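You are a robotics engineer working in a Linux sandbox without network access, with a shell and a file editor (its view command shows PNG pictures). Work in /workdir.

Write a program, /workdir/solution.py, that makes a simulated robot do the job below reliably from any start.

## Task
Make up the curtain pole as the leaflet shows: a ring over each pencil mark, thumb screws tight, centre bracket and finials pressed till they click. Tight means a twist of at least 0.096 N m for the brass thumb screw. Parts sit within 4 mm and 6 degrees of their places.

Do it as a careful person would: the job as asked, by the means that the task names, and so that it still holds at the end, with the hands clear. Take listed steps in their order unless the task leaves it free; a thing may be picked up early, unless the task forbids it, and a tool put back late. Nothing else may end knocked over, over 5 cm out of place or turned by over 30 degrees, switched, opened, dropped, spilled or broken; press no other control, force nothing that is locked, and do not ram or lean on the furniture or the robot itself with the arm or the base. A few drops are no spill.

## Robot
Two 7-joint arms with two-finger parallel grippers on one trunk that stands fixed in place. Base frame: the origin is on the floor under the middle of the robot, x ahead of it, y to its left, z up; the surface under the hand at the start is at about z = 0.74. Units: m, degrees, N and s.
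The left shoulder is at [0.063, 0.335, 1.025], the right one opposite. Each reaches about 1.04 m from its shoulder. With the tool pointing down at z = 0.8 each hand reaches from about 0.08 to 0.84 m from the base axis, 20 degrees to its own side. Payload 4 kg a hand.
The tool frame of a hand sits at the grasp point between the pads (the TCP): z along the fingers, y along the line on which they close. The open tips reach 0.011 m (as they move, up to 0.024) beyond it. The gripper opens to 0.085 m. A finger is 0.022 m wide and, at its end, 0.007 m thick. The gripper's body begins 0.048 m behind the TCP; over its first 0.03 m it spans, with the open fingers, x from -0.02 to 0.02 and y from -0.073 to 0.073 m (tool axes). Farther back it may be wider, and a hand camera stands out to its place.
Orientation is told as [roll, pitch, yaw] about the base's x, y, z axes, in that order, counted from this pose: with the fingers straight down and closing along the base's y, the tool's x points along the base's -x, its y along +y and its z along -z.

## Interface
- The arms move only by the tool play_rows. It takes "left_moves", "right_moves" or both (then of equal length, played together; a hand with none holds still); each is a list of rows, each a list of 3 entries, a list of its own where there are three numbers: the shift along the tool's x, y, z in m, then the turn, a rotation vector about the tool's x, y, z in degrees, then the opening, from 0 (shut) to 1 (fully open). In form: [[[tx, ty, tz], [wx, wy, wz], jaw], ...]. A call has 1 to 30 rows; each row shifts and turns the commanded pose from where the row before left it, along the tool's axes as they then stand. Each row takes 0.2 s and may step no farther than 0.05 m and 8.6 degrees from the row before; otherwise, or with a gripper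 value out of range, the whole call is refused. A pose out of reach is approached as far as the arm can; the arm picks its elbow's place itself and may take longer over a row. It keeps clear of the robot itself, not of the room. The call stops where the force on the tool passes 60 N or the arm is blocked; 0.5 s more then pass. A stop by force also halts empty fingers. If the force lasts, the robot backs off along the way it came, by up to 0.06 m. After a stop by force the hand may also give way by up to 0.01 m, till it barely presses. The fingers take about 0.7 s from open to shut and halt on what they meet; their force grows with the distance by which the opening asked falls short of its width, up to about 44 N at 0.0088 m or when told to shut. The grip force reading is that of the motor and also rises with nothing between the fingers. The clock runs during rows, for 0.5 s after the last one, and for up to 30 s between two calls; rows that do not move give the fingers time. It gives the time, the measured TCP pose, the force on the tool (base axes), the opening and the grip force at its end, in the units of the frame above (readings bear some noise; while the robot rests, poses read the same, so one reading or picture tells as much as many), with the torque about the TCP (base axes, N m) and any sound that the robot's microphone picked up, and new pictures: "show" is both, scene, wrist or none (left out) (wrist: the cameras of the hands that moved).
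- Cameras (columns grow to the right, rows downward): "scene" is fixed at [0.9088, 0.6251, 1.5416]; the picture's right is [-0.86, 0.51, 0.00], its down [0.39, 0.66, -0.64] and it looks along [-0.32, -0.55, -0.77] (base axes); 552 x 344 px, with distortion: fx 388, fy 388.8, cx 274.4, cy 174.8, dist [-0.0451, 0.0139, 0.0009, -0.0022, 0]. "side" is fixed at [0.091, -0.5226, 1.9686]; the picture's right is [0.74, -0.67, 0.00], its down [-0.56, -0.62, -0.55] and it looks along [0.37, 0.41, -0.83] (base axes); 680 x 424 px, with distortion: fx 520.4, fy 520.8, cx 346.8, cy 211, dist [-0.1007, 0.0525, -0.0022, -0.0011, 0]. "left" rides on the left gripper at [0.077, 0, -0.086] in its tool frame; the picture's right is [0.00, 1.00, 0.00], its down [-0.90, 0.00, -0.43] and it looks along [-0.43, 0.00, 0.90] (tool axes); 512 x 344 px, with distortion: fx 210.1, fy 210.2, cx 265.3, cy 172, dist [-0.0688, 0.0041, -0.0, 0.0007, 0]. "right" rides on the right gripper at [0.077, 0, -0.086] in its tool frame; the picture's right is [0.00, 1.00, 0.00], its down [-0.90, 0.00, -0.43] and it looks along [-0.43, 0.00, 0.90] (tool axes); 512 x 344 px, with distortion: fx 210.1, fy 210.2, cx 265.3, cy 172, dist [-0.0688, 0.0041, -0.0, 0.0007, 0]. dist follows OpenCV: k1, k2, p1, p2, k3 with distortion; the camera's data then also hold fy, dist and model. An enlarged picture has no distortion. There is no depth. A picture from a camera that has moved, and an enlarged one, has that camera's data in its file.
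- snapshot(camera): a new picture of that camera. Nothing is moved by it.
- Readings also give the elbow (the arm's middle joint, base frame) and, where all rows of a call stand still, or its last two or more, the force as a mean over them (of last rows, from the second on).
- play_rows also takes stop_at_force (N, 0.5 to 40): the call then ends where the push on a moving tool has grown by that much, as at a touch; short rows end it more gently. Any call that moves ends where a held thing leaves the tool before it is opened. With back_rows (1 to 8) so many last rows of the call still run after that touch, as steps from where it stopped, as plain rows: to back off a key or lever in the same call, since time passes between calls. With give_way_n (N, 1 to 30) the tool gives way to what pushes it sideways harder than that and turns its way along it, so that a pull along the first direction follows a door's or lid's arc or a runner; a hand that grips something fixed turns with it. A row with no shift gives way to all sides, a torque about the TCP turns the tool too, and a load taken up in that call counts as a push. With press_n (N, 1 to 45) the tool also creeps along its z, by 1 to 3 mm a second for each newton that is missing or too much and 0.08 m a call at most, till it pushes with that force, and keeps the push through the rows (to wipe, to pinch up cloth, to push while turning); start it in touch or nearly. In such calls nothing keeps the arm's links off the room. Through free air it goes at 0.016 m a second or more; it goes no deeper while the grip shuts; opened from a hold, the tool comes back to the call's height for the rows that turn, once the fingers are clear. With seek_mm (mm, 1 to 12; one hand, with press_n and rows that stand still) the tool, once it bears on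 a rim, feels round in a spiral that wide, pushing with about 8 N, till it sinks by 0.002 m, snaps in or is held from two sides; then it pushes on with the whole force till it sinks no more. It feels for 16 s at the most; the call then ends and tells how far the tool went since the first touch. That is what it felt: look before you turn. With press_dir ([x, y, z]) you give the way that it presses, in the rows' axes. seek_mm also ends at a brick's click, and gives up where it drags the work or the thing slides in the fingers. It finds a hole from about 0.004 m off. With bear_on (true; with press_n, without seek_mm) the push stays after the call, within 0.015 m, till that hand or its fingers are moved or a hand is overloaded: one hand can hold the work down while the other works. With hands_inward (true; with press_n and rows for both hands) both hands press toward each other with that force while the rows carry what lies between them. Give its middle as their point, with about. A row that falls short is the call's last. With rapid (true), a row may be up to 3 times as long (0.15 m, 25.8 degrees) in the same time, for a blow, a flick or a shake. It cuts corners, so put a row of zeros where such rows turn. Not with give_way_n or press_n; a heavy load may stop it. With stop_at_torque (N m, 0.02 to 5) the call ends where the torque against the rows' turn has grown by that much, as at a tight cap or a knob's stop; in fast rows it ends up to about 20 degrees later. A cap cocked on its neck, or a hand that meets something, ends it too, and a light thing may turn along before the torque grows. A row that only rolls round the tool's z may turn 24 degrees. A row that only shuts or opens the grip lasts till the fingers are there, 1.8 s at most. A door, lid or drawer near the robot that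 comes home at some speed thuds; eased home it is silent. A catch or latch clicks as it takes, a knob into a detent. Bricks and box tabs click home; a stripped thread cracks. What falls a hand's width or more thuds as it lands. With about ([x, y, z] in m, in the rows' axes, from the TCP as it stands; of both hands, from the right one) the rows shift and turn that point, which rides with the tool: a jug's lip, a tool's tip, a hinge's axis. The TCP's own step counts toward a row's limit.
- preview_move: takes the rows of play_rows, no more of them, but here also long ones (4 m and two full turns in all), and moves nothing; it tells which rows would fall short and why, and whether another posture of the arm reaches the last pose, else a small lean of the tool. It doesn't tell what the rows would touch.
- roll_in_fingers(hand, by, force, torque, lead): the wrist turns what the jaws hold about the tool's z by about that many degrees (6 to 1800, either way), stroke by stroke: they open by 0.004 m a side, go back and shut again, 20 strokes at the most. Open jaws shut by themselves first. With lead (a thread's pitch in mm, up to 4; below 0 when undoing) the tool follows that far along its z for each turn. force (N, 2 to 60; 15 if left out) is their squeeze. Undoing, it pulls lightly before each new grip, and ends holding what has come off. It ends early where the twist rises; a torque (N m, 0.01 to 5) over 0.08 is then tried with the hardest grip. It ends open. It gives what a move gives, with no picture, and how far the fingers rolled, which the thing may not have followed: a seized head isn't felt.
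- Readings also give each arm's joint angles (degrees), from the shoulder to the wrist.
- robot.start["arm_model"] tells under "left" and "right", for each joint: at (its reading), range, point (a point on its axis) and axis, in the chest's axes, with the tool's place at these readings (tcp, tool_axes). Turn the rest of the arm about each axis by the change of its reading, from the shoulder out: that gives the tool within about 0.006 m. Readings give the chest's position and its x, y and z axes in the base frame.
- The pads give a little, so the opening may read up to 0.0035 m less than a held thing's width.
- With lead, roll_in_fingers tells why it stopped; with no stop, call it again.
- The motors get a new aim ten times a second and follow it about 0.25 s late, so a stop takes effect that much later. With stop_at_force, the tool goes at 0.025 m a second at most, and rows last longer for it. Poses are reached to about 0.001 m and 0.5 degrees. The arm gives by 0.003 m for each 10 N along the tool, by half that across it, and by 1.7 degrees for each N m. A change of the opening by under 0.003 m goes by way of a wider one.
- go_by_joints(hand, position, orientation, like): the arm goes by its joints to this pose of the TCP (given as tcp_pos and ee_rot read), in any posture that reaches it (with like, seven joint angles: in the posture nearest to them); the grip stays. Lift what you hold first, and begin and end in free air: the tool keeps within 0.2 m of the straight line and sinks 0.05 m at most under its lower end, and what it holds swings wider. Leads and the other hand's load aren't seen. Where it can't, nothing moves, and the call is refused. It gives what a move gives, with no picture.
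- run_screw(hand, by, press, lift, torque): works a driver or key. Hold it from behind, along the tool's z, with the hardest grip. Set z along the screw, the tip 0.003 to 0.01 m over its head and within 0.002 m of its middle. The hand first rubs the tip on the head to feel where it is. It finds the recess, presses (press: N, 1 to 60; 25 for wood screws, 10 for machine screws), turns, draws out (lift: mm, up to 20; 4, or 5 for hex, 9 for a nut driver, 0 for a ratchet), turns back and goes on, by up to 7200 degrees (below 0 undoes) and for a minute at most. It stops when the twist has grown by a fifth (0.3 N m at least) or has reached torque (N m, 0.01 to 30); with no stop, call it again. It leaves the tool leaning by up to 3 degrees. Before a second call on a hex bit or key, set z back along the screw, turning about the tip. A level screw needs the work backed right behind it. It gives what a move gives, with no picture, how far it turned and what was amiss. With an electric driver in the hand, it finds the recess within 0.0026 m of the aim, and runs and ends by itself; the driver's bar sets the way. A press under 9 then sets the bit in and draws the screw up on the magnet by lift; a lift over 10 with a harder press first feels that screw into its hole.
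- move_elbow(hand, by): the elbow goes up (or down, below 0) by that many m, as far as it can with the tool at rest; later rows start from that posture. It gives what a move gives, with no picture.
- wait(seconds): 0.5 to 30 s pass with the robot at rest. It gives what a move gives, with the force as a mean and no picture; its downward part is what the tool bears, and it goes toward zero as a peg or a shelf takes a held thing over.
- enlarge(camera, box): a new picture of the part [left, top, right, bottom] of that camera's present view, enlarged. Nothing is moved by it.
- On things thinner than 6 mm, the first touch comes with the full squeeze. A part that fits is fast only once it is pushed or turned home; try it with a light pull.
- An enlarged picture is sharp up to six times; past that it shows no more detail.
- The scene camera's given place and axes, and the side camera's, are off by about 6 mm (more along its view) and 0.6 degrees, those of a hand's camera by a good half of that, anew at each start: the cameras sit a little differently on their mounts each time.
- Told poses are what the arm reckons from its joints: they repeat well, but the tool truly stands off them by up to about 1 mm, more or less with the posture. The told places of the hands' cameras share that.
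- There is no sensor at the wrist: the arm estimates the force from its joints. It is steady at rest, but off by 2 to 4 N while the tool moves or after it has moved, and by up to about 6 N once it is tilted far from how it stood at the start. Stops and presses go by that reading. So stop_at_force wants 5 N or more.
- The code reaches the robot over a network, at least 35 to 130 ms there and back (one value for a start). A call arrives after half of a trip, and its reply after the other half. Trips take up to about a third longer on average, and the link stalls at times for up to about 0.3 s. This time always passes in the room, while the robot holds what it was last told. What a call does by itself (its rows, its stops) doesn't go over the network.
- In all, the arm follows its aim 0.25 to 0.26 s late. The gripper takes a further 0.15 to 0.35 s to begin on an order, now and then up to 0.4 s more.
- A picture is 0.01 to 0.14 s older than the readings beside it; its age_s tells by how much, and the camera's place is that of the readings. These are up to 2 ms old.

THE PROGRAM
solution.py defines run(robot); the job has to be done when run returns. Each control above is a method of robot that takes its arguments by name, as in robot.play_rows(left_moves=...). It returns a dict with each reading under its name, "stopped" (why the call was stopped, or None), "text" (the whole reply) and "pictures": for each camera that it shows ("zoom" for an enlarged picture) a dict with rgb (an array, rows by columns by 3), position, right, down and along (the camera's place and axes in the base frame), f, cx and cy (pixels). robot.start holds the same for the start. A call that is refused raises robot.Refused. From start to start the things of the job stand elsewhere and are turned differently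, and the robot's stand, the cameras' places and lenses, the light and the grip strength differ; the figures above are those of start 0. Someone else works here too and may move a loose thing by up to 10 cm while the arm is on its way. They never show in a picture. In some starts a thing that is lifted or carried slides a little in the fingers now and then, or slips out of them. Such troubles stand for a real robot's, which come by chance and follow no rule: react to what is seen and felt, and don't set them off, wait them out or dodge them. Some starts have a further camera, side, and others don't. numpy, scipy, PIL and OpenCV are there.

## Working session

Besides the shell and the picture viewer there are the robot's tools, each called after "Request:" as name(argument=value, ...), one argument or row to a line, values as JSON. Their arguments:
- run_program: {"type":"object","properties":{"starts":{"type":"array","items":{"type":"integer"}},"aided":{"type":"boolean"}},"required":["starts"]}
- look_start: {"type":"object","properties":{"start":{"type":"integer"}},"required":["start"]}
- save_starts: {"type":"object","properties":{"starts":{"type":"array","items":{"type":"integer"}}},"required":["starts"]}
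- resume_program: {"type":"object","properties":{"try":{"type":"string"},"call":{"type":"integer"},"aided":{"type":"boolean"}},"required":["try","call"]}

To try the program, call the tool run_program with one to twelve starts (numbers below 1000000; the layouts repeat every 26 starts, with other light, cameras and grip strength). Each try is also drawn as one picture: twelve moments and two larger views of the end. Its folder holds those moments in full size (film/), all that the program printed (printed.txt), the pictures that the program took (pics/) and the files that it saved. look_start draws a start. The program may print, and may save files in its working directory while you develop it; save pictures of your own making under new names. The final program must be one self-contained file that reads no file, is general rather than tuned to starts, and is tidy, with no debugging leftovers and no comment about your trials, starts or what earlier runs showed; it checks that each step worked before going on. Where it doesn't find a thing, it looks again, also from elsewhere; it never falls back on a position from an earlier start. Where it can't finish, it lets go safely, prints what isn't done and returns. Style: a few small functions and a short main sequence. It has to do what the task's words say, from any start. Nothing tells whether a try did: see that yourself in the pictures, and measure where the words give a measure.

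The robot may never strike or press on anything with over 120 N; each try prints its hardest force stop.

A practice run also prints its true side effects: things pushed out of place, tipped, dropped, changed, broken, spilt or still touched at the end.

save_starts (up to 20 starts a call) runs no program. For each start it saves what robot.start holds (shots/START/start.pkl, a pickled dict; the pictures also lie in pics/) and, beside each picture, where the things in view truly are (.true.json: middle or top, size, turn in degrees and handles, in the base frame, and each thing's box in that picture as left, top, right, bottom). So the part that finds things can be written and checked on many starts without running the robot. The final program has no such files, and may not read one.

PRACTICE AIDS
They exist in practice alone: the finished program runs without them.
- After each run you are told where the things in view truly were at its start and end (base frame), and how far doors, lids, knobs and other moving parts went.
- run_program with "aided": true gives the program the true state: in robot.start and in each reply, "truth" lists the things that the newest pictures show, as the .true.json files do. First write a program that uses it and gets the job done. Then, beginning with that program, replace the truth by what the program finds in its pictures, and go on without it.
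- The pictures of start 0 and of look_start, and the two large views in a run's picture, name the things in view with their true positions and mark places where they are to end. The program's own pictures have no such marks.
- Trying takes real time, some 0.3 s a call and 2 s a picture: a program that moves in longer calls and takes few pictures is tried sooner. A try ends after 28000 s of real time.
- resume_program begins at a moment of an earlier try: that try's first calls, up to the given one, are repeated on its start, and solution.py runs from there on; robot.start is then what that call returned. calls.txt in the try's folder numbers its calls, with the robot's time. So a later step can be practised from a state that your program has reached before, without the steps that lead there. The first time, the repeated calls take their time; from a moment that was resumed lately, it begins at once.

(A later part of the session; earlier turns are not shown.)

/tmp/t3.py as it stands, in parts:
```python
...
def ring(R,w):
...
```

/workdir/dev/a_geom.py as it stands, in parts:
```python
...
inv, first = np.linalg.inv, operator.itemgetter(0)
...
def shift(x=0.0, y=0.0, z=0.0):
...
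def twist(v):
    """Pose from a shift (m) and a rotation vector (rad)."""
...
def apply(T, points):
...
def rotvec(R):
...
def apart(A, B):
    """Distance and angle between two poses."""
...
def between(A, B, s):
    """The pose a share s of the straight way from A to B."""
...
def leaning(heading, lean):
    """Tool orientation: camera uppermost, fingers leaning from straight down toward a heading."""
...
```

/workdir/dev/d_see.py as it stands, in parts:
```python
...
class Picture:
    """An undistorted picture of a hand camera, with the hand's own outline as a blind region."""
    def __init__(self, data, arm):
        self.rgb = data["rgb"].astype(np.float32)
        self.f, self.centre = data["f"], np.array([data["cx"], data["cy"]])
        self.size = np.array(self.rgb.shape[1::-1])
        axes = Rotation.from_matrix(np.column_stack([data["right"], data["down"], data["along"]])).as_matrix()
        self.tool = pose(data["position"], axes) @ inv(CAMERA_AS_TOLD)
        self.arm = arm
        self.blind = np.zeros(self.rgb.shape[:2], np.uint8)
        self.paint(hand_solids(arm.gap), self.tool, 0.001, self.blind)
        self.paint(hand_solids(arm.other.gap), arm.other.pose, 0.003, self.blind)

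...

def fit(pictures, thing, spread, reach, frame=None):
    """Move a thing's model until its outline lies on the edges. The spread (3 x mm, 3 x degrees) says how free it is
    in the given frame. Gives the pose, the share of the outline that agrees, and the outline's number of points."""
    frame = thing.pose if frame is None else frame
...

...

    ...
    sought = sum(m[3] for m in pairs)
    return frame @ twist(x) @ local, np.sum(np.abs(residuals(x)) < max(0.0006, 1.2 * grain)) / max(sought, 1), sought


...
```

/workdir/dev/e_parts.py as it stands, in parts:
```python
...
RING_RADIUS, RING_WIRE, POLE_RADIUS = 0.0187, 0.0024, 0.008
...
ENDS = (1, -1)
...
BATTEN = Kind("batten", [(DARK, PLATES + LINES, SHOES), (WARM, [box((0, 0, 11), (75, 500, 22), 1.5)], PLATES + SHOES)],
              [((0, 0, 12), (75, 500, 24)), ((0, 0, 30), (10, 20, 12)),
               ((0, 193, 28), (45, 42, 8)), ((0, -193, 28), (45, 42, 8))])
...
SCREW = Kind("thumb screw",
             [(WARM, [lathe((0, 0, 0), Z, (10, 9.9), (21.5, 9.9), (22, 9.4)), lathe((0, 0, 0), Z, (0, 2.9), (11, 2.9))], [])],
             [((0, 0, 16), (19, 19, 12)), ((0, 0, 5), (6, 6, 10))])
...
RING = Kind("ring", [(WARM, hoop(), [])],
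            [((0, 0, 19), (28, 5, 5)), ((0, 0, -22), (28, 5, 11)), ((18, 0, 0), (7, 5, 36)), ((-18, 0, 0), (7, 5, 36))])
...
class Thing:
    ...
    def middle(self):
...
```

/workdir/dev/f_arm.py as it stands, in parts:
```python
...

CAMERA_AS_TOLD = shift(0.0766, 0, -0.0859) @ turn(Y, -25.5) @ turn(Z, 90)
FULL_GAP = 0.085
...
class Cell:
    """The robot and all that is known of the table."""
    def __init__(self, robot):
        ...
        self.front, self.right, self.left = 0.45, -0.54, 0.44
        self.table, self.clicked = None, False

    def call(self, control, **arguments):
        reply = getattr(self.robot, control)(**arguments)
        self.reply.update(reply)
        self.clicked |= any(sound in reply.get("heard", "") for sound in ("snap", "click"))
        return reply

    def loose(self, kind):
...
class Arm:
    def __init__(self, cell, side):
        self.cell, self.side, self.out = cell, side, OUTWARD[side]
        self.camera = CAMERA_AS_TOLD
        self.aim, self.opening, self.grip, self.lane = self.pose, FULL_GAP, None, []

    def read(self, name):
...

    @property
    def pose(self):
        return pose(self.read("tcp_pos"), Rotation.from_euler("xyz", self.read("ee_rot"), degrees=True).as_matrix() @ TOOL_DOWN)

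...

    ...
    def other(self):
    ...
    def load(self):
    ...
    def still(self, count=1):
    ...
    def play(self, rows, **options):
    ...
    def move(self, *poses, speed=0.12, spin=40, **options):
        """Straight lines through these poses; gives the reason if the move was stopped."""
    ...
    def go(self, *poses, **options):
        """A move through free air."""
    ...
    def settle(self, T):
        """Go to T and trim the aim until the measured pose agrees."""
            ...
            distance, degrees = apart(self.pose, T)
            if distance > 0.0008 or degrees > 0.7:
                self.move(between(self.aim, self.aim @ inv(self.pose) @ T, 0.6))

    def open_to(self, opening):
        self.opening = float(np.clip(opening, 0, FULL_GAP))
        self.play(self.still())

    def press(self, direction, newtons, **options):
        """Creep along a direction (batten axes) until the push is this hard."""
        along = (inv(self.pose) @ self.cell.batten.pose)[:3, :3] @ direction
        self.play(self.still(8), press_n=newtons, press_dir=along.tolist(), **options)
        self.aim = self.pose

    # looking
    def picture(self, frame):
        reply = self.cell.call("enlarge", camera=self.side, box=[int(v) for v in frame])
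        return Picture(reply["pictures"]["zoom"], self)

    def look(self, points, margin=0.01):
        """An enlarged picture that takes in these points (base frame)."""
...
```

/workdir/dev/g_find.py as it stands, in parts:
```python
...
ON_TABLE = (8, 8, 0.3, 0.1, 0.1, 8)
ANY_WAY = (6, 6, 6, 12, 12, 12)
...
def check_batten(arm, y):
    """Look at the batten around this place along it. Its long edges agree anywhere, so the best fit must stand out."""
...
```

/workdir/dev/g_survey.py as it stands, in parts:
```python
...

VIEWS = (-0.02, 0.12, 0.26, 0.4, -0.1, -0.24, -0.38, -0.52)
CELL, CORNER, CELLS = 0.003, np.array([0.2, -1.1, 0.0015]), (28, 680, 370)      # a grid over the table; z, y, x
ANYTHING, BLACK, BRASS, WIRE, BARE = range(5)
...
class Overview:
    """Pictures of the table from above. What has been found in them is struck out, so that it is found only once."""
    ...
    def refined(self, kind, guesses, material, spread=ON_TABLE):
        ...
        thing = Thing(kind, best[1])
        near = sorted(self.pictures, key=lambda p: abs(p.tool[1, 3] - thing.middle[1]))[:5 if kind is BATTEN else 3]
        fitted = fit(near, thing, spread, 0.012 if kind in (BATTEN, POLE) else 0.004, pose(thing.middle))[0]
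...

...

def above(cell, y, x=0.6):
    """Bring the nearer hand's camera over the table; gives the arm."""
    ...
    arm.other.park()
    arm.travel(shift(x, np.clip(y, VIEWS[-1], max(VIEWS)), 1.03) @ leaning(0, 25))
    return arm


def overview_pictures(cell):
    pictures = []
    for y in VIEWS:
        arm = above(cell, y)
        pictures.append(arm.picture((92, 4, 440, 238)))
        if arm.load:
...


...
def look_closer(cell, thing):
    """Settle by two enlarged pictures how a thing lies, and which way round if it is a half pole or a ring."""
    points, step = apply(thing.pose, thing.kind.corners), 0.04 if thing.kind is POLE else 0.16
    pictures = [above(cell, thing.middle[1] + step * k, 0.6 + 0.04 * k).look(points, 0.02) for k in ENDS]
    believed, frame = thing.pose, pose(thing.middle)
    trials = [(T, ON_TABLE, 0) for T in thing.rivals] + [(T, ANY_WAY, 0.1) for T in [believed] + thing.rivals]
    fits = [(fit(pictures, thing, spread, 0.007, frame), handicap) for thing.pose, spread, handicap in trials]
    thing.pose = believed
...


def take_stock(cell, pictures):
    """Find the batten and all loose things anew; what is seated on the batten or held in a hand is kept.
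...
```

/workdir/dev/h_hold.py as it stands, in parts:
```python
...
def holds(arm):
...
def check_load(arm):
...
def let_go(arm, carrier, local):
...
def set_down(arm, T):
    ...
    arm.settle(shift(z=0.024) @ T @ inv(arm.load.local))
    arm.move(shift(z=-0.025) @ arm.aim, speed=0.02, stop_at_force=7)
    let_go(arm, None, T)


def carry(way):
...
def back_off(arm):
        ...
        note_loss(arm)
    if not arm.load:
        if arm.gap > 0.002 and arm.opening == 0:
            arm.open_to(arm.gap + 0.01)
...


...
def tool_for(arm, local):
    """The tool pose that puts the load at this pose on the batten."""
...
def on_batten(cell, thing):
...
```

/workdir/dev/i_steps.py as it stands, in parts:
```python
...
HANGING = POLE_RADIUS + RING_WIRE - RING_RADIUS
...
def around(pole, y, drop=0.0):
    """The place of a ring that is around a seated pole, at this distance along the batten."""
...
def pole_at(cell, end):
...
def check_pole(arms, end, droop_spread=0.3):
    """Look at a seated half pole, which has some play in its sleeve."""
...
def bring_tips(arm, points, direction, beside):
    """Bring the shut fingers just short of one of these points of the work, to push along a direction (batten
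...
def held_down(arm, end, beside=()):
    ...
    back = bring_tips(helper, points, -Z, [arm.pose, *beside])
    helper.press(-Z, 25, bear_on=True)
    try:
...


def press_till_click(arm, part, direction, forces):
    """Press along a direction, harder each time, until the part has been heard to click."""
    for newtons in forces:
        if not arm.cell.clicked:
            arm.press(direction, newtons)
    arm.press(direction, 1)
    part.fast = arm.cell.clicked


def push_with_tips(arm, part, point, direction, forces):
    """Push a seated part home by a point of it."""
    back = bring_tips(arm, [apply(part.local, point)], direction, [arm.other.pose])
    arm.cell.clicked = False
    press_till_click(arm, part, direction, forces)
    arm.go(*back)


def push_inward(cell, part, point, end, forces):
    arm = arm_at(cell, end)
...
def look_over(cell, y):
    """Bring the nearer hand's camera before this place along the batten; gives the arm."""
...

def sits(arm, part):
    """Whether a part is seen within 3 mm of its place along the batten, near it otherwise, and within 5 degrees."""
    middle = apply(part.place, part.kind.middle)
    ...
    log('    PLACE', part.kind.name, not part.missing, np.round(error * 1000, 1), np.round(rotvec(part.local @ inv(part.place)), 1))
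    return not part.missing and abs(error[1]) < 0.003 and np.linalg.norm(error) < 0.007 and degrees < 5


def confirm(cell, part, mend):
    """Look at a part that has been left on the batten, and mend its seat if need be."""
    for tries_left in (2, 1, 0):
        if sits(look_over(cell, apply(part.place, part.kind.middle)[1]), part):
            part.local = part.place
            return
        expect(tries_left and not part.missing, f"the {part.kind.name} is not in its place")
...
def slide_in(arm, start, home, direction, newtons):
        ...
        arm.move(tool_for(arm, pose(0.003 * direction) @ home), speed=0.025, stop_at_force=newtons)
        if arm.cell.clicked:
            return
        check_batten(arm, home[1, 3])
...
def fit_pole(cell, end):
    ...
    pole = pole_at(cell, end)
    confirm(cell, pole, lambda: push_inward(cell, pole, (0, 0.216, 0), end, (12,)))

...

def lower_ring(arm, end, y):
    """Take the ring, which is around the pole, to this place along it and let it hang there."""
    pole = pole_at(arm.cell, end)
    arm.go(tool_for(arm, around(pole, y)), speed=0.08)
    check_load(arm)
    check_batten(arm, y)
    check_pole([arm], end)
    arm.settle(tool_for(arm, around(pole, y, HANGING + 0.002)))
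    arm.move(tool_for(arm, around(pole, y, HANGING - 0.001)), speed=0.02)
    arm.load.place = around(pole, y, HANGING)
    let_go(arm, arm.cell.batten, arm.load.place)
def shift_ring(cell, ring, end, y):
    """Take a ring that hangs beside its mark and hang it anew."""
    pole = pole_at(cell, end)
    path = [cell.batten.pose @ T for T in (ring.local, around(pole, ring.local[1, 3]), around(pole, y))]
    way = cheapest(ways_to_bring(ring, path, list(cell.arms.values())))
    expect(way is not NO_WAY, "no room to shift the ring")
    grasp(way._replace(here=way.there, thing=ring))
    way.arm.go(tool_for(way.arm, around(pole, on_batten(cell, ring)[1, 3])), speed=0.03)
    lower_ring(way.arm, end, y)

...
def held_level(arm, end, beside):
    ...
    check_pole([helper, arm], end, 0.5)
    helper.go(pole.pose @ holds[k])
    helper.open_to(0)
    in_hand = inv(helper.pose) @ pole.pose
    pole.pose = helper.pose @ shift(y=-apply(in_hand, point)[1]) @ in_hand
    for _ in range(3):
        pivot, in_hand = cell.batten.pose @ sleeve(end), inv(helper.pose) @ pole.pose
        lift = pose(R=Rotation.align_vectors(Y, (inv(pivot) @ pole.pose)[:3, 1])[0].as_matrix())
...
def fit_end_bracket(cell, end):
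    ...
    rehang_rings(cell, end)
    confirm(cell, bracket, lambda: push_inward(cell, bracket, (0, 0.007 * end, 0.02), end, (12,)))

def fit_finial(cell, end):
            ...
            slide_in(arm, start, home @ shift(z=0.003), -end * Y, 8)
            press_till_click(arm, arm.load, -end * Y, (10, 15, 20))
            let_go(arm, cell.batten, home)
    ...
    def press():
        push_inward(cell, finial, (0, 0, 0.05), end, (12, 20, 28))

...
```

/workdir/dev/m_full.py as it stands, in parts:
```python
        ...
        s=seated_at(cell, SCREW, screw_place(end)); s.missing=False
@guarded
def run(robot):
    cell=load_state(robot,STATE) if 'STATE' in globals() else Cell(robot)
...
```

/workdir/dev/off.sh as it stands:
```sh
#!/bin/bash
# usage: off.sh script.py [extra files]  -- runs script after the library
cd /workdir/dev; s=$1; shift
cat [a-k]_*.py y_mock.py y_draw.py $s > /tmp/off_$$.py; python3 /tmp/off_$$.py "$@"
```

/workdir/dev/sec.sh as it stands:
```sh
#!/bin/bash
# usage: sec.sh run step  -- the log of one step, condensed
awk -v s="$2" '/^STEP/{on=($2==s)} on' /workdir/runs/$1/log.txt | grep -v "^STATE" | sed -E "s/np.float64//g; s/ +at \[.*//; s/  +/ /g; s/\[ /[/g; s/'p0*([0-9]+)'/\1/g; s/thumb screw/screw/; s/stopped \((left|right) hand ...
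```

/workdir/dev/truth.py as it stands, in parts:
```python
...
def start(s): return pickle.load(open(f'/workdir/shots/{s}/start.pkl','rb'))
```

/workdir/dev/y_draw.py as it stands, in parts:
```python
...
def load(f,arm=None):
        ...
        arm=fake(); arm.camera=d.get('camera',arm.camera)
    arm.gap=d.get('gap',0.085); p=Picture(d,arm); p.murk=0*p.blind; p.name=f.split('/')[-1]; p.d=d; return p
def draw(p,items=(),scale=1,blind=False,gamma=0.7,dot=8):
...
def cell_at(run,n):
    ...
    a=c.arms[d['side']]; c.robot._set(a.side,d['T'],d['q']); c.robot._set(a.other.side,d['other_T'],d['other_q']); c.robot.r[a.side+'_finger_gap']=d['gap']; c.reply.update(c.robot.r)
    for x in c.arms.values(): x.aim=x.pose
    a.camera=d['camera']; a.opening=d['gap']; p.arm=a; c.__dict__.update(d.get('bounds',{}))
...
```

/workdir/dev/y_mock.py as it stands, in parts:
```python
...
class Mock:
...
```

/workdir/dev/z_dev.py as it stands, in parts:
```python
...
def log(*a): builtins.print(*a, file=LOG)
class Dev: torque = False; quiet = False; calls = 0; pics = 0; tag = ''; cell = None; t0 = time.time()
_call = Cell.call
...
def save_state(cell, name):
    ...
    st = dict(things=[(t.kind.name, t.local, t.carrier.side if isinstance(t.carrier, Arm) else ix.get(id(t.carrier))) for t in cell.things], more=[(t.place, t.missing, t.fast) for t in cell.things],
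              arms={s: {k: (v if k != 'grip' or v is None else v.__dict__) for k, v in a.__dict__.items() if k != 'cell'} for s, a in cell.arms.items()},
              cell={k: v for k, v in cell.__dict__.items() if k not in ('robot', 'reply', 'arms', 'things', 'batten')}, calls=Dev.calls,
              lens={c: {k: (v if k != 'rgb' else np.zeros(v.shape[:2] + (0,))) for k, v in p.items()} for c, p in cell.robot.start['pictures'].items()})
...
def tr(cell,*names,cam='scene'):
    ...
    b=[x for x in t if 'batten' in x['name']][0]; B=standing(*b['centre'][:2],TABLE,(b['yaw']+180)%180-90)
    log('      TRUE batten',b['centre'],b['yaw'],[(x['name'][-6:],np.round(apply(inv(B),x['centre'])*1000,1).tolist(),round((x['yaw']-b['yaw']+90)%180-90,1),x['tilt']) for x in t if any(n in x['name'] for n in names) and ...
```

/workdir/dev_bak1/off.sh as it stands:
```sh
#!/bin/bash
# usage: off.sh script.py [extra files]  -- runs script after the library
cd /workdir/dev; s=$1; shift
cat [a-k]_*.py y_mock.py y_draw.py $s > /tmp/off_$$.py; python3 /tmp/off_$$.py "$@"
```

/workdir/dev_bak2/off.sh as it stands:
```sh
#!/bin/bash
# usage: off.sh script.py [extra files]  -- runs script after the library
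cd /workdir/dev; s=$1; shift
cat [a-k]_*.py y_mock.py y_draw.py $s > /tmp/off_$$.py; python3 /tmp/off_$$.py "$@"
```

View /workdir/pics/m2.png

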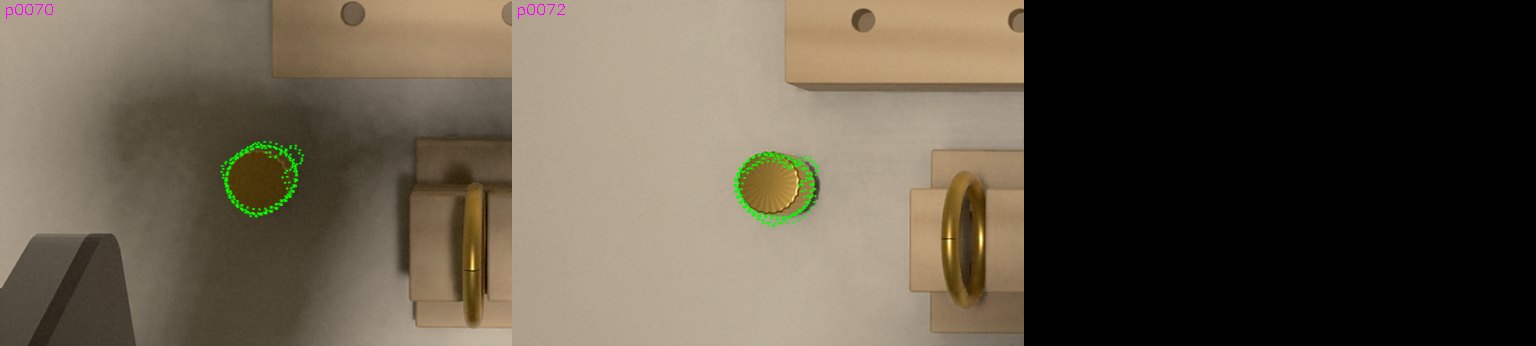

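```bash
cd /workdir/dev; cat > /tmp/o2.txt <<'E'
import glob,os,re
log=lambda *a:None
_ref=Overview.refined
def ref(self,kind,guesses,material,spread=ON_TABLE):
    r=_ref(self,kind,guesses,material,spread)
    if kind is SCREW: print('   ',round(float(r[0]),2),np.round(apply(r[1],kind.middle),4),np.round(r[1][:3,2],2),'free' if spread is ANY_WAY else '')
    return r
Overview.refined=ref
for run in sys.argv[1:]:
    n=int(re.findall(r'start(\d+)',run)[0]); c=Cell(Mock(n%26)); ps=[]
    fs=sorted(glob.glob(f'/workdir/runs/{run}/p0*.pkl'))
    for f in fs[:8]:
        p=load(f); p.arm=c.arms[p.d['side']]; ps.append(p)
    for f in fs[16:40]:
        p=load(f); c.arms[p.d['side']].camera=p.d['camera']
    print(run,[t['centre'] for t in true_things(n%26) if 'screw' in t['name']],[np.round(np.r_[(inv(CAMERA_AS_TOLD)@a.camera)[:3,3]*1000,rotvec(inv(CAMERA_AS_TOLD)@a.camera)],2) for a in c.arms.values()])
    take_stock(c,ps)
E
OMP_NUM_THREADS=1 ./off.sh /tmp/o2.txt 033_start212 033_start221
```

```text
033_start212 [[0.618, 0.484, 0.751], [0.71, 0.531, 0.751]] [array([-4.16, -3.14, -4.8 , -0.03,  0.2 ,  0.34]), array([-0.34,  1.72, -1.84, -0.26, -0.33,  0.46])]
    0.77 [0.6211 0.482  0.751 ] [-0. -0.  1.] 
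    0.74 [0.6222 0.4817 0.7499] [-0.5   0.87 -0.  ] 
    0.77 [0.7142 0.5315 0.751 ] [-0. -0. -1.] 
    0.76 [0.6206 0.4853 0.7553] [ 0.09 -0.36 -0.93] free
    0.77 [0.6211 0.482  0.751 ] [-0. -0.  1.] 
    0.74 [0.6222 0.4817 0.7499] [-0.5   0.87 -0.  ] 
    0.78 [0.6203 0.487  0.751 ] [-0. -0. -1.] 
    0.76 [0.7128 0.5278 0.751 ] [-0.  0.  1.] 
    0.75 [0.7125 0.5341 0.7499] [ 0.25 -0.97  0.  ] 
    0.77 [0.7142 0.5315 0.751 ] [-0. -0. -1.] 
    0.76 [0.7145 0.5312 0.7535] [-0.17 -0.11 -0.98] free
    0.76 [0.7128 0.5278 0.751 ] [-0.  0.  1.] 
    0.75 [0.7125 0.5341 0.7499] [ 0.25 -0.97  0.  ] 
    0.77 [0.7142 0.5315 0.751 ] [-0. -0. -1.] 
033_start221 [[0.653, 0.374, 0.751], [0.627, 0.098, 0.751]] [array([ 0.8 , -2.6 ,  1.11, -0.07,  0.47,  0.14]), array([-1.72, -0.82, -2.64,  0.04,  0.15,  0.22])]
    0.72 [0.6535 0.3719 0.751 ] [-0.  0.  1.] 
    0.72 [0.6538 0.3709 0.7499] [ 0.01  1.   -0.  ] 
    0.74 [0.6538 0.3751 0.751 ] [ 0.  0. -1.] 
    0.71 [0.6558 0.3775 0.7504] [-0.5  -0.85  0.18] free
    0.72 [0.6535 0.3719 0.751 ] [-0.  0.  1.] 
    0.72 [0.6538 0.3709 0.7499] [ 0.01  1.   -0.  ] 
    0.74 [0.6538 0.3751 0.751 ] [ 0.  0. -1.] 
    0.67 [0.6269 0.0965 0.751 ] [0. 0. 1.] 
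    0.6 [0.6258 0.0999 0.7499] [ 0.02 -1.   -0.  ] 
    0.54 [0.6251 0.0981 0.751 ] [-0. -0. -1.] 
    0.61 [0.6293 0.0949 0.7537] [-0.46  0.61  0.64] free
    0.67 [0.6269 0.0965 0.751 ] [0. 0. 1.] 
    0.6 [0.6258 0.0999 0.7499] [ 0.02 -1.   -0.  ] 
    0.54 [0.6251 0.0981 0.751 ] [-0. -0. -1.] 
```

```bash
cd /workdir; rm -rf dev_bak3; cp -r dev dev_bak3; cd dev; python3 - <<'E'
import re
def sub(f, a, b, n=1):
    s=open(f).read(); assert s.count(a)>=1, (f,a); 
    if n==1: assert s.count(a)==1,(f,a,s.count(a))
    open(f,'w').write(s.replace(a,b))

# --- fix 2: pictures are placed by the readings' frame
sub('d_see.py','''        axes = Rotation.from_matrix(np.column_stack([data["right"], data["down"], data["along"]])).as_matrix()
        self.tool = pose(data["position"], axes) @ inv(CAMERA_AS_TOLD)
        self.arm = arm
''','''        self.arm, self.tool = arm, arm.pose
''')
sub('d_see.py','def fit(pictures, thing, spread, reach, frame=None):','def fit(pictures, thing, spread, reach, frame=None, slack=0.0006):')
sub('d_see.py','''    in the given frame. Gives the pose, the share of the outline that agrees, and the outline's number of points."""''',
 '''    in the given frame. Gives the pose, the share of the outline that agrees within the slack, and its number of points."""''')
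sub('d_see.py','< max(0.0006, 1.2 * grain))','< max(slack, 1.2 * grain))')
sub('f_arm.py','shift(0.0766, 0, -0.0859)','shift(0.0769, 0, -0.0861)')
sub('f_arm.py','''        self.table, self.clicked = None, False
''','''        self.table, self.pressed = None, None
''')
sub('f_arm.py','''        reply = getattr(self.robot, control)(**arguments)
        self.reply.update(reply)
        self.clicked |= any(sound in reply.get("heard", "") for sound in ("snap", "click"))
        return reply
''','''        """Any control but a camera; a click is put down to the part that was last pressed."""
        reply = getattr(self.robot, control)(**arguments)
        self.reply.update(reply)
        for arm in self.arms.values():
            arm.pose = arm.told_pose()
        if self.pressed and any(sound in reply.get("heard", "") for sound in ("snap", "click")):
            self.pressed.fast = True
        return reply
''')
sub('f_arm.py','''        self.camera = CAMERA_AS_TOLD
        self.aim, self.opening, self.grip, self.lane = self.pose, FULL_GAP, None, []
''','''        self.camera, self.offsets = CAMERA_AS_TOLD, []
        self.aim = self.pose = self.told_pose()
        self.opening, self.grip, self.lane = FULL_GAP, None, []
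''')
sub('f_arm.py','''    @property
    def pose(self):
        return pose(self.read("tcp_pos")''','''    def told_pose(self):
        return pose(self.read("tcp_pos")''')
sub('f_arm.py','''        reply = self.cell.call("enlarge", camera=self.side, box=[int(v) for v in frame])
        return Picture(reply["pictures"]["zoom"], self)
''','''        """An enlarged picture. Its camera's place tells where the hand has come to rest since the last reading,
        but for a steady offset between the two."""
        data = self.cell.robot.enlarge(camera=self.side, box=[int(v) for v in frame])["pictures"]["zoom"]
        axes = Rotation.from_matrix(np.column_stack([data["right"], data["down"], data["along"]])).as_matrix()
        tool, told = pose(data["position"], axes) @ inv(CAMERA_AS_TOLD), self.told_pose()
        self.offsets.append(np.r_[told[:3, 3] - tool[:3, 3], np.radians(rotvec(told @ inv(tool)))])
        offset = twist(np.median(self.offsets, axis=0))
        self.pose = pose(tool[:3, 3] + offset[:3, 3], offset[:3, :3] @ tool[:3, :3])
        return Picture(data, self)
''')

# --- fix 1: overview and closer look also from the front
sub('g_survey.py','''VIEWS = (-0.02, 0.12, 0.26, 0.4, -0.1, -0.24, -0.38, -0.52)
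''','''OVERHEAD, IN_FRONT = (0.6, 25), (0.47, 36)       # x and lean of a hand that looks down on the table
VIEWS = [(y, *stand) for ys, stand in (((-0.02, 0.12, 0.26, 0.4), OVERHEAD), ((0.33, 0.08), IN_FRONT),
                                       ((-0.1, -0.24, -0.38, -0.52), OVERHEAD), ((-0.42, -0.17), IN_FRONT)) for y in ys]
''')
sub('g_survey.py','''def above(cell, y, x=0.6):''','''def above(cell, y, x, lean):''')
sub('g_survey.py','''np.clip(y, VIEWS[-1], max(VIEWS)), 1.03) @ leaning(0, 25))''','''np.clip(y, min(VIEWS)[0], max(VIEWS)[0]), 1.03) @ leaning(0, lean))''')
sub('g_survey.py','''    for y in VIEWS:
        arm = above(cell, y)
''','''    for view in VIEWS:
        arm = above(cell, *view)
''')
sub('g_survey.py','''[:5 if kind is BATTEN else 3]''','''[:7 if kind is BATTEN else 4]''')
sub('g_survey.py','''    """Settle by two enlarged pictures how''','''    """Settle by three enlarged pictures how''')
sub('g_survey.py','''    pictures = [above(cell, thing.middle[1] + step * k, 0.6 + 0.04 * k).look(points, 0.02) for k in ENDS]
''','''    views = ((step, 0.64, 25), (0, *IN_FRONT), (-step, 0.58, 25))
    pictures = [above(cell, thing.middle[1] + aside, *stand).look(points, 0.02) for aside, *stand in views]
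''')
sub('g_survey.py','''fit(pictures, thing, spread, 0.007, frame), handicap)''','''fit(pictures, thing, spread, 0.007, frame, slack=0.0015), handicap)''')
sub('h_hold.py','''    arm.move(shift(z=-0.025) @ arm.aim, speed=0.02, stop_at_force=7)
    let_go(arm, None, T)
''','''    arm.move(shift(z=-0.025) @ arm.aim, speed=0.02, stop_at_force=7)
    arm.load.rivals = [T]
    let_go(arm, None, T)
''')
sub('h_hold.py','''    if not arm.load:
        if arm.gap > 0.002''','''    if arm.load and arm.load.fast:
        let_go(arm, cell.batten, arm.load.place)
    elif not arm.load:
        if arm.gap > 0.002''')

# --- fix 3: pushes by growth of force
sub('f_arm.py','''    def press(self, direction, newtons, **options):
        """Creep along a direction (batten axes) until the push is this hard."""
        along = (inv(self.pose) @ self.cell.batten.pose)[:3, :3] @ direction
        self.play(self.still(8), press_n=newtons, press_dir=along.tolist(), **options)
        self.aim = self.pose
''','''    def push(self, direction, newtons, slack=0.005):
        """Push along a direction (batten axes) until the force has grown by so much, and ease off.
        The arm gives about 1 mm for each newton; the slack is the free way allowed for besides."""
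        way = (slack + 0.001 * newtons) * self.cell.batten.pose[:3, :3] @ direction
        if not self.move(pose(way) @ self.pose, speed=0.015, stop_at_force=newtons):
            self.move(self.pose)

    def bear_down(self, newtons):
        self.play(self.still(8), press_n=newtons, press_dir=(-self.pose[2, :3]).tolist(), bear_on=True)
        self.aim = self.pose
''')
sub('i_steps.py','helper.press(-Z, 25, bear_on=True)','helper.bear_down(25)')
sub('i_steps.py','''    for newtons in forces:
        if not arm.cell.clicked:
            arm.press(direction, newtons)
    arm.press(direction, 1)
    part.fast = arm.cell.clicked


def push_with_tips(arm, part, point, direction, forces):
    """Push a seated part home by a point of it."""
    back = bring_tips(arm, [apply(part.local, point)], direction, [arm.other.pose])
    arm.cell.clicked = False
    press_till_click(arm, part, direction, forces)
    arm.go(*back)


def push_inward(cell, part, point, end, forces):''','''    for newtons in forces:
        if not part.fast:
            arm.push(direction, newtons)


def push_with_tips(arm, part, point, direction, forces):
    """Push a seated part home by a point of it: gently, and then with these forces until it clicks."""
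    back = bring_tips(arm, [apply(part.local, point)], direction, [arm.other.pose])
    arm.cell.pressed = part
    arm.push(direction, 8, slack=0.012 + apart(part.local, part.place)[0])
    press_till_click(arm, part, direction, forces)
    arm.go(*back)


def push_inward(cell, part, point, end, forces=()):''')
sub('i_steps.py','''    arm.cell.clicked = False
    for _ in range(3):''','''    arm.cell.pressed = arm.load
    for _ in range(3):''')
sub('i_steps.py','''        if arm.cell.clicked:
            return''','''        if arm.load.fast:
            return''')
sub('i_steps.py','push_inward(cell, pole, (0, 0.216, 0), end, (12,))','push_inward(cell, pole, (0, 0.216, 0), end)')
sub('i_steps.py','push_inward(cell, bracket, (0, 0.007 * end, 0.02), end, (12,))','push_inward(cell, bracket, (0, 0.007 * end, 0.02), end)')
sub('i_steps.py','-end * Y, (10, 15, 20))','-end * Y, (10, 14))')
sub('i_steps.py','end, (12, 20, 28))','end, (12, 18))')
E
grep -n "clicked\|\.press(" *.py *.txt | cut -c1-160; for r in 033_start221 033_start227 033_start231; do for s in 2 15 16; do ./sec.sh $r $s | grep -E "stop_at|press_n" | cut -c1-260; done; done
```

```text
i_steps.py:219:    expect(bracket.fast, "the centre bracket has not clicked")
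i_steps.py:454:    expect(finial.fast, "the finial has not clicked")
m_1.py:21:        arm.press(-Z,n); log(cell.reply['text'],inv(cell.batten.pose)@thing.pose)
m_1.py:22:    arm.press(-Z,2)
m_2.py:22:            arm.press(d,n); where(cell,thing)
m_2.py:23:        arm.press(d,1)
m_3.py:5:    arm.move(arm.aim@shift(0.03,0,0.008),speed=0.03); arm.press(-cell.batten.pose[:3,1],12,rows=8); where(cell,thing);arm.press(-cell.batten.pose[:3,1]
m_3.py:16:        arm.press(d,12,rows=5); where(cell,thing)
m_3.py:17:        arm.press(d,1); where(cell,thing)
m_9.py:4:    cell.table=cv2.convexHull(np.float32([[0.56,0.46],[0.86,0.35],[0.88,-0.3],[0.62,-0.48],[0.56,-0.1]])); cell.clicked=False
z_dev.py:113:    log('      TRUE batten',b['centre'],b['yaw'],[(x['name'][-6:],np.round(apply(inv(B),x['centre'])*1000,1).tolist(),round((x['yaw']-b['yaw']+90)%
y_seq.txt:16:def _press(self,*a,**k): self.cell.clicked=True
 #89 210.3 pl r5 {'stop_at_force': 8} [0.8876 -0.1014 0.8326] [0.0 31.7 178.7] F [0.5 0.6 1.1] g 0.072 25.0 
 #92 212.8 pl r8 {'press_n': 12} [0.8877 -0.1011 0.8316] [0.1 31.8 178.8] F [-4.09 -1.73 6.97] g 0.072 24.9 {'heard': 'snap'}
 #93 215.0 pl r8 {'press_n': 1} [0.8878 -0.1011 0.8316] [0.1 31.5 178.8] F [-1.45 -0.04 0.44] g 0.072 24.7 
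 #811 1368.9 pl r8 {'press_n': 25, 'bear_on': True} [0.8588 -0.339 0.7888] [0.3 20.7 -151.1] F [-6.94 0.72 15.35] g 0.0 14.8 
 #815 1372.0 pl l5 {'stop_at_force': 8} [0.876 0.142 0.8409] [31.9 -15.4 -102.1] F [-0.5 -0.6 -2.1] g 0.0324 25.1 
 #818 1374.5 pl l8 {'press_n': 10} [0.878 0.1395 0.8405] [31.9 -15.0 -101.6] F [-0.26 7.38 -2.71] g 0.0324 24.8 {'heard': 'snap'}
 #819 1376.7 pl l8 {'press_n': 1} [0.8765 0.1395 0.8405] [32.0 -15.5 -101.8] F [1.3 3.47 -3.06] g 0.0324 24.6 
 #848 1439.0 pl l8 {'press_n': 25, 'bear_on': True} [0.8548 0.1275 0.7869] [0.9 51.5 -149.9] F [-8.3 0.97 15.06] g 0.0 15.0 
 #854 1443.8 pl r5 {'stop_at_force': 8} [0.8681 -0.3465 0.8384] [-31.8 -18.7 99.9] F [1.2 -3.8 -0.9] g 0.0328 25.0 {'heard': 'snap'}
 #855 1446.0 pl r8 {'press_n': 1} [0.868 -0.347 0.8385] [-31.8 -18.8 100.0] F [0.24 -1.11 -2.29] g 0.0328 24.2 
 #90 222.6 pl r5 {'stop_at_force': 8} [0.7909 -0.0858 0.8331] [-0.5 31.6 177.2] F [-1.7 -2.3 -3.4] g 0.072 20.9 
 #93 225.2 pl r8 {'press_n': 12} [0.7902 -0.086 0.8321] [-0.5 32.1 177.3] F [-6.34 -3.76 7.38] g 0.072 20.9 {'heard': 'snap'}
 #94 227.6 pl r8 {'press_n': 1} [0.79 -0.086 0.8322] [-0.5 31.8 177.3] F [-2.6 -2.42 1.13] g 0.072 20.8 
 #1352 2242.7 pl r8 {'press_n': 25, 'bear_on': True} [0.7669 -0.3181 0.79] [0.2 20.3 -151.3] F [-4.67 -0.43 16.11] g 0.0 10.7 
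 #1358 2248.4 pl l5 {'stop_at_force': 8} [0.797 0.1639 0.835] [-25.7 52.1 68.1] F [1.3 4.1 2.9] g 0.0324 20.5 {'heard': 'snap'}
 #1359 2250.6 pl l8 {'press_n': 1} [0.7967 0.1644 0.8352] [-25.6 52.0 68.2] F [1.28 0.87 2.68] g 0.0319 20.6 
 #1391 2317.6 pl l8 {'press_n': 25, 'bear_on': True} [0.7668 0.1524 0.7875] [0.4 51.3 -150.5] F [-6.63 0.81 16.81] g 0.0 11.1 
 #1396 2322.3 pl r5 {'stop_at_force': 8} [0.7847 -0.3267 0.8371] [22.8 42.6 -75.9] F [3.0 -2.3 -2.1] g 0.0324 21.1 {'heard': 'snap'}
 #1397 2324.5 pl r8 {'press_n': 1} [0.7854 -0.3266 0.8373] [22.9 42.8 -75.7] F [2.73 -1.28 -2.52] g 0.0324 20.9 
 #84 192.2 pl r5 {'stop_at_force': 8} [0.8463 -0.0435 0.8328] [-0.2 32.3 -178.8] F [-1.0 -1.6 -1.8] g 0.0719 39.9 
 #87 194.6 pl r8 {'press_n': 12} [0.846 -0.0436 0.8315] [-0.3 32.5 -178.8] F [-6.01 -3.98 7.43] g 0.0719 39.7 {'heard': 'snap'}
 #88 196.8 pl r8 {'press_n': 1} [0.8461 -0.0436 0.8315] [-0.3 32.5 -178.8] F [-3.02 -3.13 0.74] g 0.0719 39.9 
 #982 1564.6 pl r8 {'press_n': 25, 'bear_on': True} [0.8356 -0.3008 0.79] [0.4 20.6 -146.8] F [-8.67 -1.56 15.73] g 0.0 29.6 
 #987 1568.8 pl l5 {'stop_at_force': 8} [0.8281 0.185 0.8355] [-25.9 52.5 72.2] F [-3.3 7.5 -1.5] g 0.0325 40.0 {'heard': 'snap'}
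 #988 1570.9 pl l8 {'press_n': 1} [0.8273 0.198 0.8353] [-26.0 52.5 72.0] F [-3.22 6.03 -0.5] g 0.0325 39.4 
 #1003 1607.4 pl r8 {'press_n': 25, 'bear_on': True} [0.8364 -0.3011 0.7902] [0.6 20.5 -147.0] F [-8.01 -1.98 16.7] g 0.0 30.0 
 #1007 1615.7 pl l8 {'press_n': 12} [0.823 0.2243 0.8341] [45.2 -45.2 -122.7] F [-3.59 7.12 -0.23] g 0.0 27.4 
 #1008 1617.9 pl l8 {'press_n': 20} [0.8257 0.216 0.8348] [45.0 -44.7 -121.9] F [-4.24 14.02 -0.1] g 0.0 30.4 
 #1009 1620.0 pl l8 {'press_n': 28} [0.8277 0.2115 0.8348] [45.0 -44.4 -121.2] F [-5.24 24.23 0.87] g 0.0 29.8 
 #1010 1622.2 pl l8 {'press_n': 1} [0.823 0.2231 0.8335] [45.2 -45.1 -122.7] F [-3.14 10.37 -0.02] g 0.0 27.1 
 #1025 1654.8 pl r8 {'press_n': 25, 'bear_on': True} [0.8393 -0.3051 0.79] [0.5 20.5 -146.9] F [-9.55 -0.69 15.52] g 0.0 30.0 
 #1029 1664.1 pl l8 {'press_n': 12} [0.831 0.2128 0.8299] [78.8 -27.8 -154.1] F [-4.82 8.41 0.43] g 0.0 29.4 
 #1030 1666.2 pl l8 {'press_n': 20} [0.8327 0.2125 0.8301] [78.7 -27.7 -153.6] F [-5.14 17.87 1.59] g 0.0 29.3 
 #1031 1668.4 pl l8 {'press_n': 28} [0.8346 0.2074 0.8303] [78.5 -27.6 -153.0] F [-5.74 24.28 1.87] g 0.0 29.9 
 #1032 1670.5 pl l8 {'press_n': 1} [0.8306 0.2189 0.8287] [78.7 -27.8 -154.2] F [-4.43 10.01 0.52] g 0.0 27.3 
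 #1071 1739.4 pl r8 {'press_n': 25, 'bear_on': True} [0.8434 -0.3096 0.7901] [0.5 20.5 -146.7] F [-7.73 -2.6 15.95] g 0.0 29.9 
 #1075 1748.8 pl l8 {'press_n': 12} [0.833 0.2076 0.8301] [78.6 -27.9 -153.8] F [-4.2 8.67 0.33] g 0.0 30.2 
 #1076 1750.9 pl l8 {'press_n': 20} [0.8344 0.2072 0.8306] [78.6 -27.8 -153.3] F [-4.95 17.88 -0.46] g 0.0 30.4 
 #1077 1753.0 pl l8 {'press_n': 28} [0.8367 0.2034 0.8306] [78.5 -27.6 -152.8] F [-5.78 24.25 0.68] g 0.0 29.2 
 #1078 1755.2 pl l8 {'press_n': 1} [0.8329 0.2153 0.83] [78.7 -27.9 -153.9] F [-4.53 10.07 0.8] g 0.0 28.0 
 #1117 1821.7 pl r8 {'press_n': 25, 'bear_on': True} [0.8469 -0.3136 0.7901] [0.3 20.6 -146.9] F [-8.41 -3.08 15.29] g 0.0 30.1 
 #1121 1831.0 pl l8 {'press_n': 12} [0.8348 0.2035 0.8307] [78.9 -27.9 -153.8] F [-4.31 8.16 0.73] g 0.0 30.2 
 #1122 1833.1 pl l8 {'press_n': 20} [0.8366 0.2032 0.8307] [78.8 -27.8 -153.4] F [-5.44 17.99 0.18] g 0.0 30.0 
 #1123 1835.2 pl l8 {'press_n': 28} [0.8382 0.1989 0.8308] [78.7 -27.7 -152.9] F [-6.03 24.1 0.83] g 0.0 29.6 
 #1124 1837.4 pl l8 {'press_n': 1} [0.8342 0.2127 0.8302] [78.9 -28.0 -153.9] F [-4.87 10.51 0.69] g 0.0 27.0 
 #1163 1906.7 pl r8 {'press_n': 25, 'bear_on': True} [0.8496 -0.3179 0.7899] [0.5 20.5 -146.5] F [-7.34 -1.89 15.26] g 0.0 29.7 
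 #1167 1916.0 pl l8 {'press_n': 12} [0.8362 0.199 0.8306] [78.8 -28.0 -153.7] F [-4.54 8.3 0.62] g 0.0 27.7 
 #1168 1918.1 pl l8 {'press_n': 20} [0.838 0.1986 0.8308] [78.8 -27.9 -153.2] F [-5.4 17.61 2.21] g 0.0 30.1 
 #1169 1920.2 pl l8 {'press_n': 28} [0.841 0.1946 0.8313] [78.7 -27.8 -152.6] F [-6.39 23.78 1.56] g 0.0 29.8 
 #1170 1922.4 pl l8 {'press_n': 1} [0.8365 0.2073 0.8298] [78.8 -28.1 -153.7] F [-5.05 10.65 0.53] g 0.0 27.1 
 #1209 1991.0 pl r8 {'press_n': 25, 'bear_on': True} [0.8522 -0.3225 0.7902] [0.5 20.7 -146.4] F [-7.79 -1.69 15.73] g 0.0 30.0 
 #1213 2000.3 pl l8 {'press_n': 12} [0.8389 0.195 0.8304] [78.8 -27.9 -153.7] F [-4.86 8.58 0.3] g 0.0 29.5 
 #1214 2002.4 pl l8 {'press_n': 20} [0.8411 0.195 0.8308] [78.7 -27.8 -153.0] F [-6.06 17.19 0.89] g 0.0 30.1 
 #1215 2004.6 pl l8 {'press_n': 28} [0.8434 0.1895 0.8309] [78.6 -27.7 -152.6] F [-6.43 24.57 0.71] g 0.0 29.8 
 #1216 2006.7 pl l8 {'press_n': 1} [0.8391 0.2024 0.8299] [78.8 -28.0 -153.7] F [-4.71 10.48 0.86] g 0.0 27.7 
 #1255 2076.5 pl r8 {'press_n': 25, 'bear_on': True} [0.8527 -0.3309 0.7896] [0.6 35.8 -145.9] F [-8.97 -1.41 15.09] g 0.0 30.7 
 #1259 2086.7 pl l8 {'press_n': 12} [0.8415 0.1898 0.8301] [78.8 -28.1 -153.3] F [-4.28 8.27 0.92] g 0.0 29.8 
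 #1260 2088.8 pl l8 {'press_n': 20} [0.844 0.1899 0.8307] [78.7 -27.9 -152.9] F [-5.32 17.49 0.66] g 0.0 30.5 
 #1261 2091.0 pl l8 {'press_n': 28} [0.8456 0.1846 0.8306] [78.6 -27.8 -152.3] F [-6.33 24.0 0.9] g 0.0 30.0 
 #1262 2093.1 pl l8 {'press_n': 1} [0.841 0.1967 0.8302] [78.8 -28.2 -153.4] F [-4.92 10.11 1.22] g 0.0 27.5 
```

```bash
cd /workdir/dev; python3 - <<'E'
def sub(f, a, b):
    s=open(f).read(); assert s.count(a)==1,(f,a,s.count(a))
    open(f,'w').write(s.replace(a,b))
sub('f_arm.py','''            if distance > 0.0008 or degrees > 0.7:
                self.move(between(self.aim, self.aim @ inv(self.pose) @ T, 0.6))
''','''            if distance > 0.0008 or degrees > 0.7:
                self.trim(T)

    def trim(self, T):
        self.move(between(self.aim, self.aim @ inv(self.pose) @ T, 0.6))
''')
sub('i_steps.py','''def lower_ring(arm, end, y):
    """Take the ring, which is around the pole, to this place along it and let it hang there."""
    pole = pole_at(arm.cell, end)
    arm.go(tool_for(arm, around(pole, y)), speed=0.08)
    check_load(arm)
    check_batten(arm, y)
    check_pole([arm], end)
    arm.settle(tool_for(arm, around(pole, y, HANGING + 0.002)))
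    arm.move(tool_for(arm, around(pole, y, HANGING - 0.001)), speed=0.02)
    arm.load.place''','''def lower_ring(arm, end, y, drop=0.0):
    """Take the ring, which is around the pole, to this place along it and let it hang there.
    Let go to one side of the pole, it would roll as it sinks, and its eyelet would not hang straight down."""
    pole = pole_at(arm.cell, end)
    arm.go(tool_for(arm, around(pole, y, drop)), speed=0.08)
    check_load(arm)
    check_batten(arm, y)
    check_pole([arm], end)
    ready = around(pole, y, HANGING + 0.0012)
    arm.go(tool_for(arm, ready), speed=0.02)
    for _ in range(6):
        error = inv(ready) @ on_batten(arm.cell, arm.load)
        roll = rotvec(error)[1] + np.degrees(error[0, 3] / (RING_RADIUS - RING_WIRE))
        log('    READY', np.round(error[:3, 3] * 1000, 2), np.round(rotvec(error), 1), round(roll, 1))
        if abs(roll) < 1.2 and np.abs(error[1:3, 3]).max() < 0.0009:
            break
        arm.trim(tool_for(arm, ready))
    arm.load.place''')
sub('i_steps.py','''    """Take a ring that hangs beside its mark and hang it anew."""
    pole = pole_at(cell, end)
    path = [cell.batten.pose @ T for T in (ring.local, around(pole, ring.local[1, 3]), around(pole, y))]
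''','''    """Ease a ring that hangs amiss just off the pole, and hang it anew."""
    pole, drop = pole_at(cell, end), HANGING + 0.0025
    path = [cell.batten.pose @ T for T in (ring.local, around(pole, ring.local[1, 3], drop), around(pole, y, drop))]
''')
sub('i_steps.py','''on_batten(cell, ring)[1, 3])), speed=0.03)
    lower_ring(way.arm, end, y)''','''on_batten(cell, ring)[1, 3], drop)), speed=0.03)
    lower_ring(way.arm, end, y, drop)''')
sub('i_steps.py','''def sits(arm, part):
    """Whether a part is seen within 3 mm of its place along the batten, near it otherwise, and within 5 degrees."""''',
'''def sits(arm, part, most_degrees):
    """Whether a part is seen within 3 mm of its place along the batten, near it otherwise, and hardly turned."""''')
sub('i_steps.py','''< 0.007 and degrees < 5''','''< 0.007 and degrees < most_degrees''')
sub('i_steps.py','''    """Look at a part that has been left on the batten, and mend its seat if need be."""
    for tries_left in (2, 1, 0):
        if sits(look_over(cell, apply(part.place, part.kind.middle)[1]), part):''','''    """Look at a part that has been left on the batten, and mend its seat if need be.
    A ring that is still slightly rolled after that does not hold up the job."""
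    for tries_left in (2, 1, 0):
        arm = look_over(cell, apply(part.place, part.kind.middle)[1])
        if sits(arm, part, 15 if part.kind is RING and not tries_left else 5):''')
sub('i_steps.py','''    helper.go(pole.pose @ holds[k])
    helper.open_to(0)
''','''    helper.go(pole.pose @ holds[k])
    if end > 0:
        helper.settle(pole.pose @ holds[k])
        helper.play([[[0, 0, 0], [0, 0, 0], g / FULL_GAP] for g in (0.025, 0.0215, 0.018, 0.0145)])
    helper.open_to(0)
''')
# dev aids
sub('z_dev.py','''    return r
Cell.call = _logged''','''        if Dev.watch: tr(self, 'ring')
    return r
Cell.call = _logged
_picture = Arm.picture
def _counted(self, frame):
    Dev.calls += 1; return _picture(self, frame)
Arm.picture = _counted''')
sub('z_dev.py','class Dev: torque = False;','class Dev: watch = False; torque = False;')
sub('z_dev.py',",cell.clicked)",")")
sub('z_dev.py',"if k not in ('robot', 'reply', 'arms', 'things', 'batten')}","if k not in ('robot', 'reply', 'arms', 'things', 'batten', 'pressed')}")
sub('z_dev.py',"for k, v in a.__dict__.items() if k != 'cell'}","for k, v in a.__dict__.items() if k not in ('cell', 'pose')}")
sub('y_draw.py','''    arm.gap=d.get('gap',0.085); p=Picture(d,arm)''','''    arm.pose=d['T']
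    arm.gap=d.get('gap',0.085); p=Picture(d,arm)''')
sub('y_draw.py','''    for x in c.arms.values(): x.aim=x.pose''','''    for x in c.arms.values(): x.aim=x.pose=x.told_pose()''')
sub('m_full.py','''@guarded
def run(robot):''','''_held_level=held_level
@contextlib.contextmanager
def held_level(*a):
    Dev.watch=True
    try:
        with _held_level(*a): yield
    finally: Dev.watch=False
@guarded
def run(robot):''')
E
cat y_seq.txt
```

```text
# offline run of the whole sequence with perfect perception
log=lambda *a:None; tr=where=scene=save_state=lambda *a,**k:None
def refit(*a,**k): return True
Arm.look=lambda *a,**k:None
def check_grip(arm): pass
def see_load(arm): return True
def check_batten(*a,**k): return True
def check_pole(*a,**k): return True
def sits(arm,part): return True
def stroke(arm,tools): pass
_bt=bring_tips
def bring_tips(arm,points,d,b):
    r=_bt(arm,points,d,b); L=inv(arm.cell.batten.pose)@r[0]; OUT.append(f'<{L[1,3]*100:.0f} {angle(L[:3,2],-Z):.0f}>'); return r
_ph=[0]
def see_knob(arm,screw): return 0
def _press(self,*a,**k): self.cell.clicked=True
Arm.press=_press
_open=Arm.open_to
def _o(self,o):
    _open(self,o)
    if o==0 and self.grip: self.cell.robot.r[self.side+'_finger_gap']=self.grip.width; self.cell.reply.update(self.cell.robot.r)
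Arm.open_to=_o
_gap=Arm.gap
Arm.gap=property(lambda s: s.grip.width if s.load else float(s.read('finger_gap')))
OUT=[]
_plan=plan
def plan(cell,kind,path,arms):
    t0=time.time(); w=_plan(cell,kind,path,arms); OUT.append(f"{kind.name.split()[0][:2]}{w.arm.side[0].upper()}{(kind.grips+kind.spare).index(w.grip)}:{w.cost:.0f}"+('' if w.path is path else f'>{np.round(w.path[0][:2,3],2)}')+(f'({time.time()-t0:.0f}s)' if time.time()-t0>4 else '')); return w
_sd=set_down
def set_down(arm,T): OUT.append(f'[down {arm.load.kind.name[:3]} {arm.side[0]}{(arm.load.kind.grips+arm.load.kind.spare).index(arm.grip)}]'); _sd(arm,T)
_route=Arm.route
def _r(self,p):
    l=_route(self,p)
    if l is None: OUT.append('noroute:'+'/'.join(f.name for f in __import__('traceback').extract_stack()[-5:-2]))
    return l
Arm.route=_r
def one(n):
    del OUT[:]; t0=time.time(); c=mock_cell(n); c.table=cv2.convexHull(np.vstack([apply(t.pose,t.kind.corners)[:,:2] for t in c.things]).astype(np.float32))
    steps=[(make_room,),(fit_centre_bracket,)]+[(f,e) for f in (fit_pole,fit_screw) for e in (1,-1)]+[(hang_ring,e,m) for e in (1,-1) for m in MARKS]+[(f,e) for f in (fit_end_bracket,fit_finial) for e in (1,-1)]
    try:
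        for a in c.arms.values(): a.park()
        for f,*a in steps: f(c,*a)
    except Trouble as e: OUT.append(f'FAIL {f.__name__}{a} {e}')
    return f"{n} {time.time()-t0:.0f}s "+' '.join(OUT)
if __name__=='__main__':
    import multiprocessing as mp
    with mp.Pool() as p:
        for r in p.imap(one,[int(a) for a in sys.argv[1:]] or range(26)): print(r,flush=True)
```

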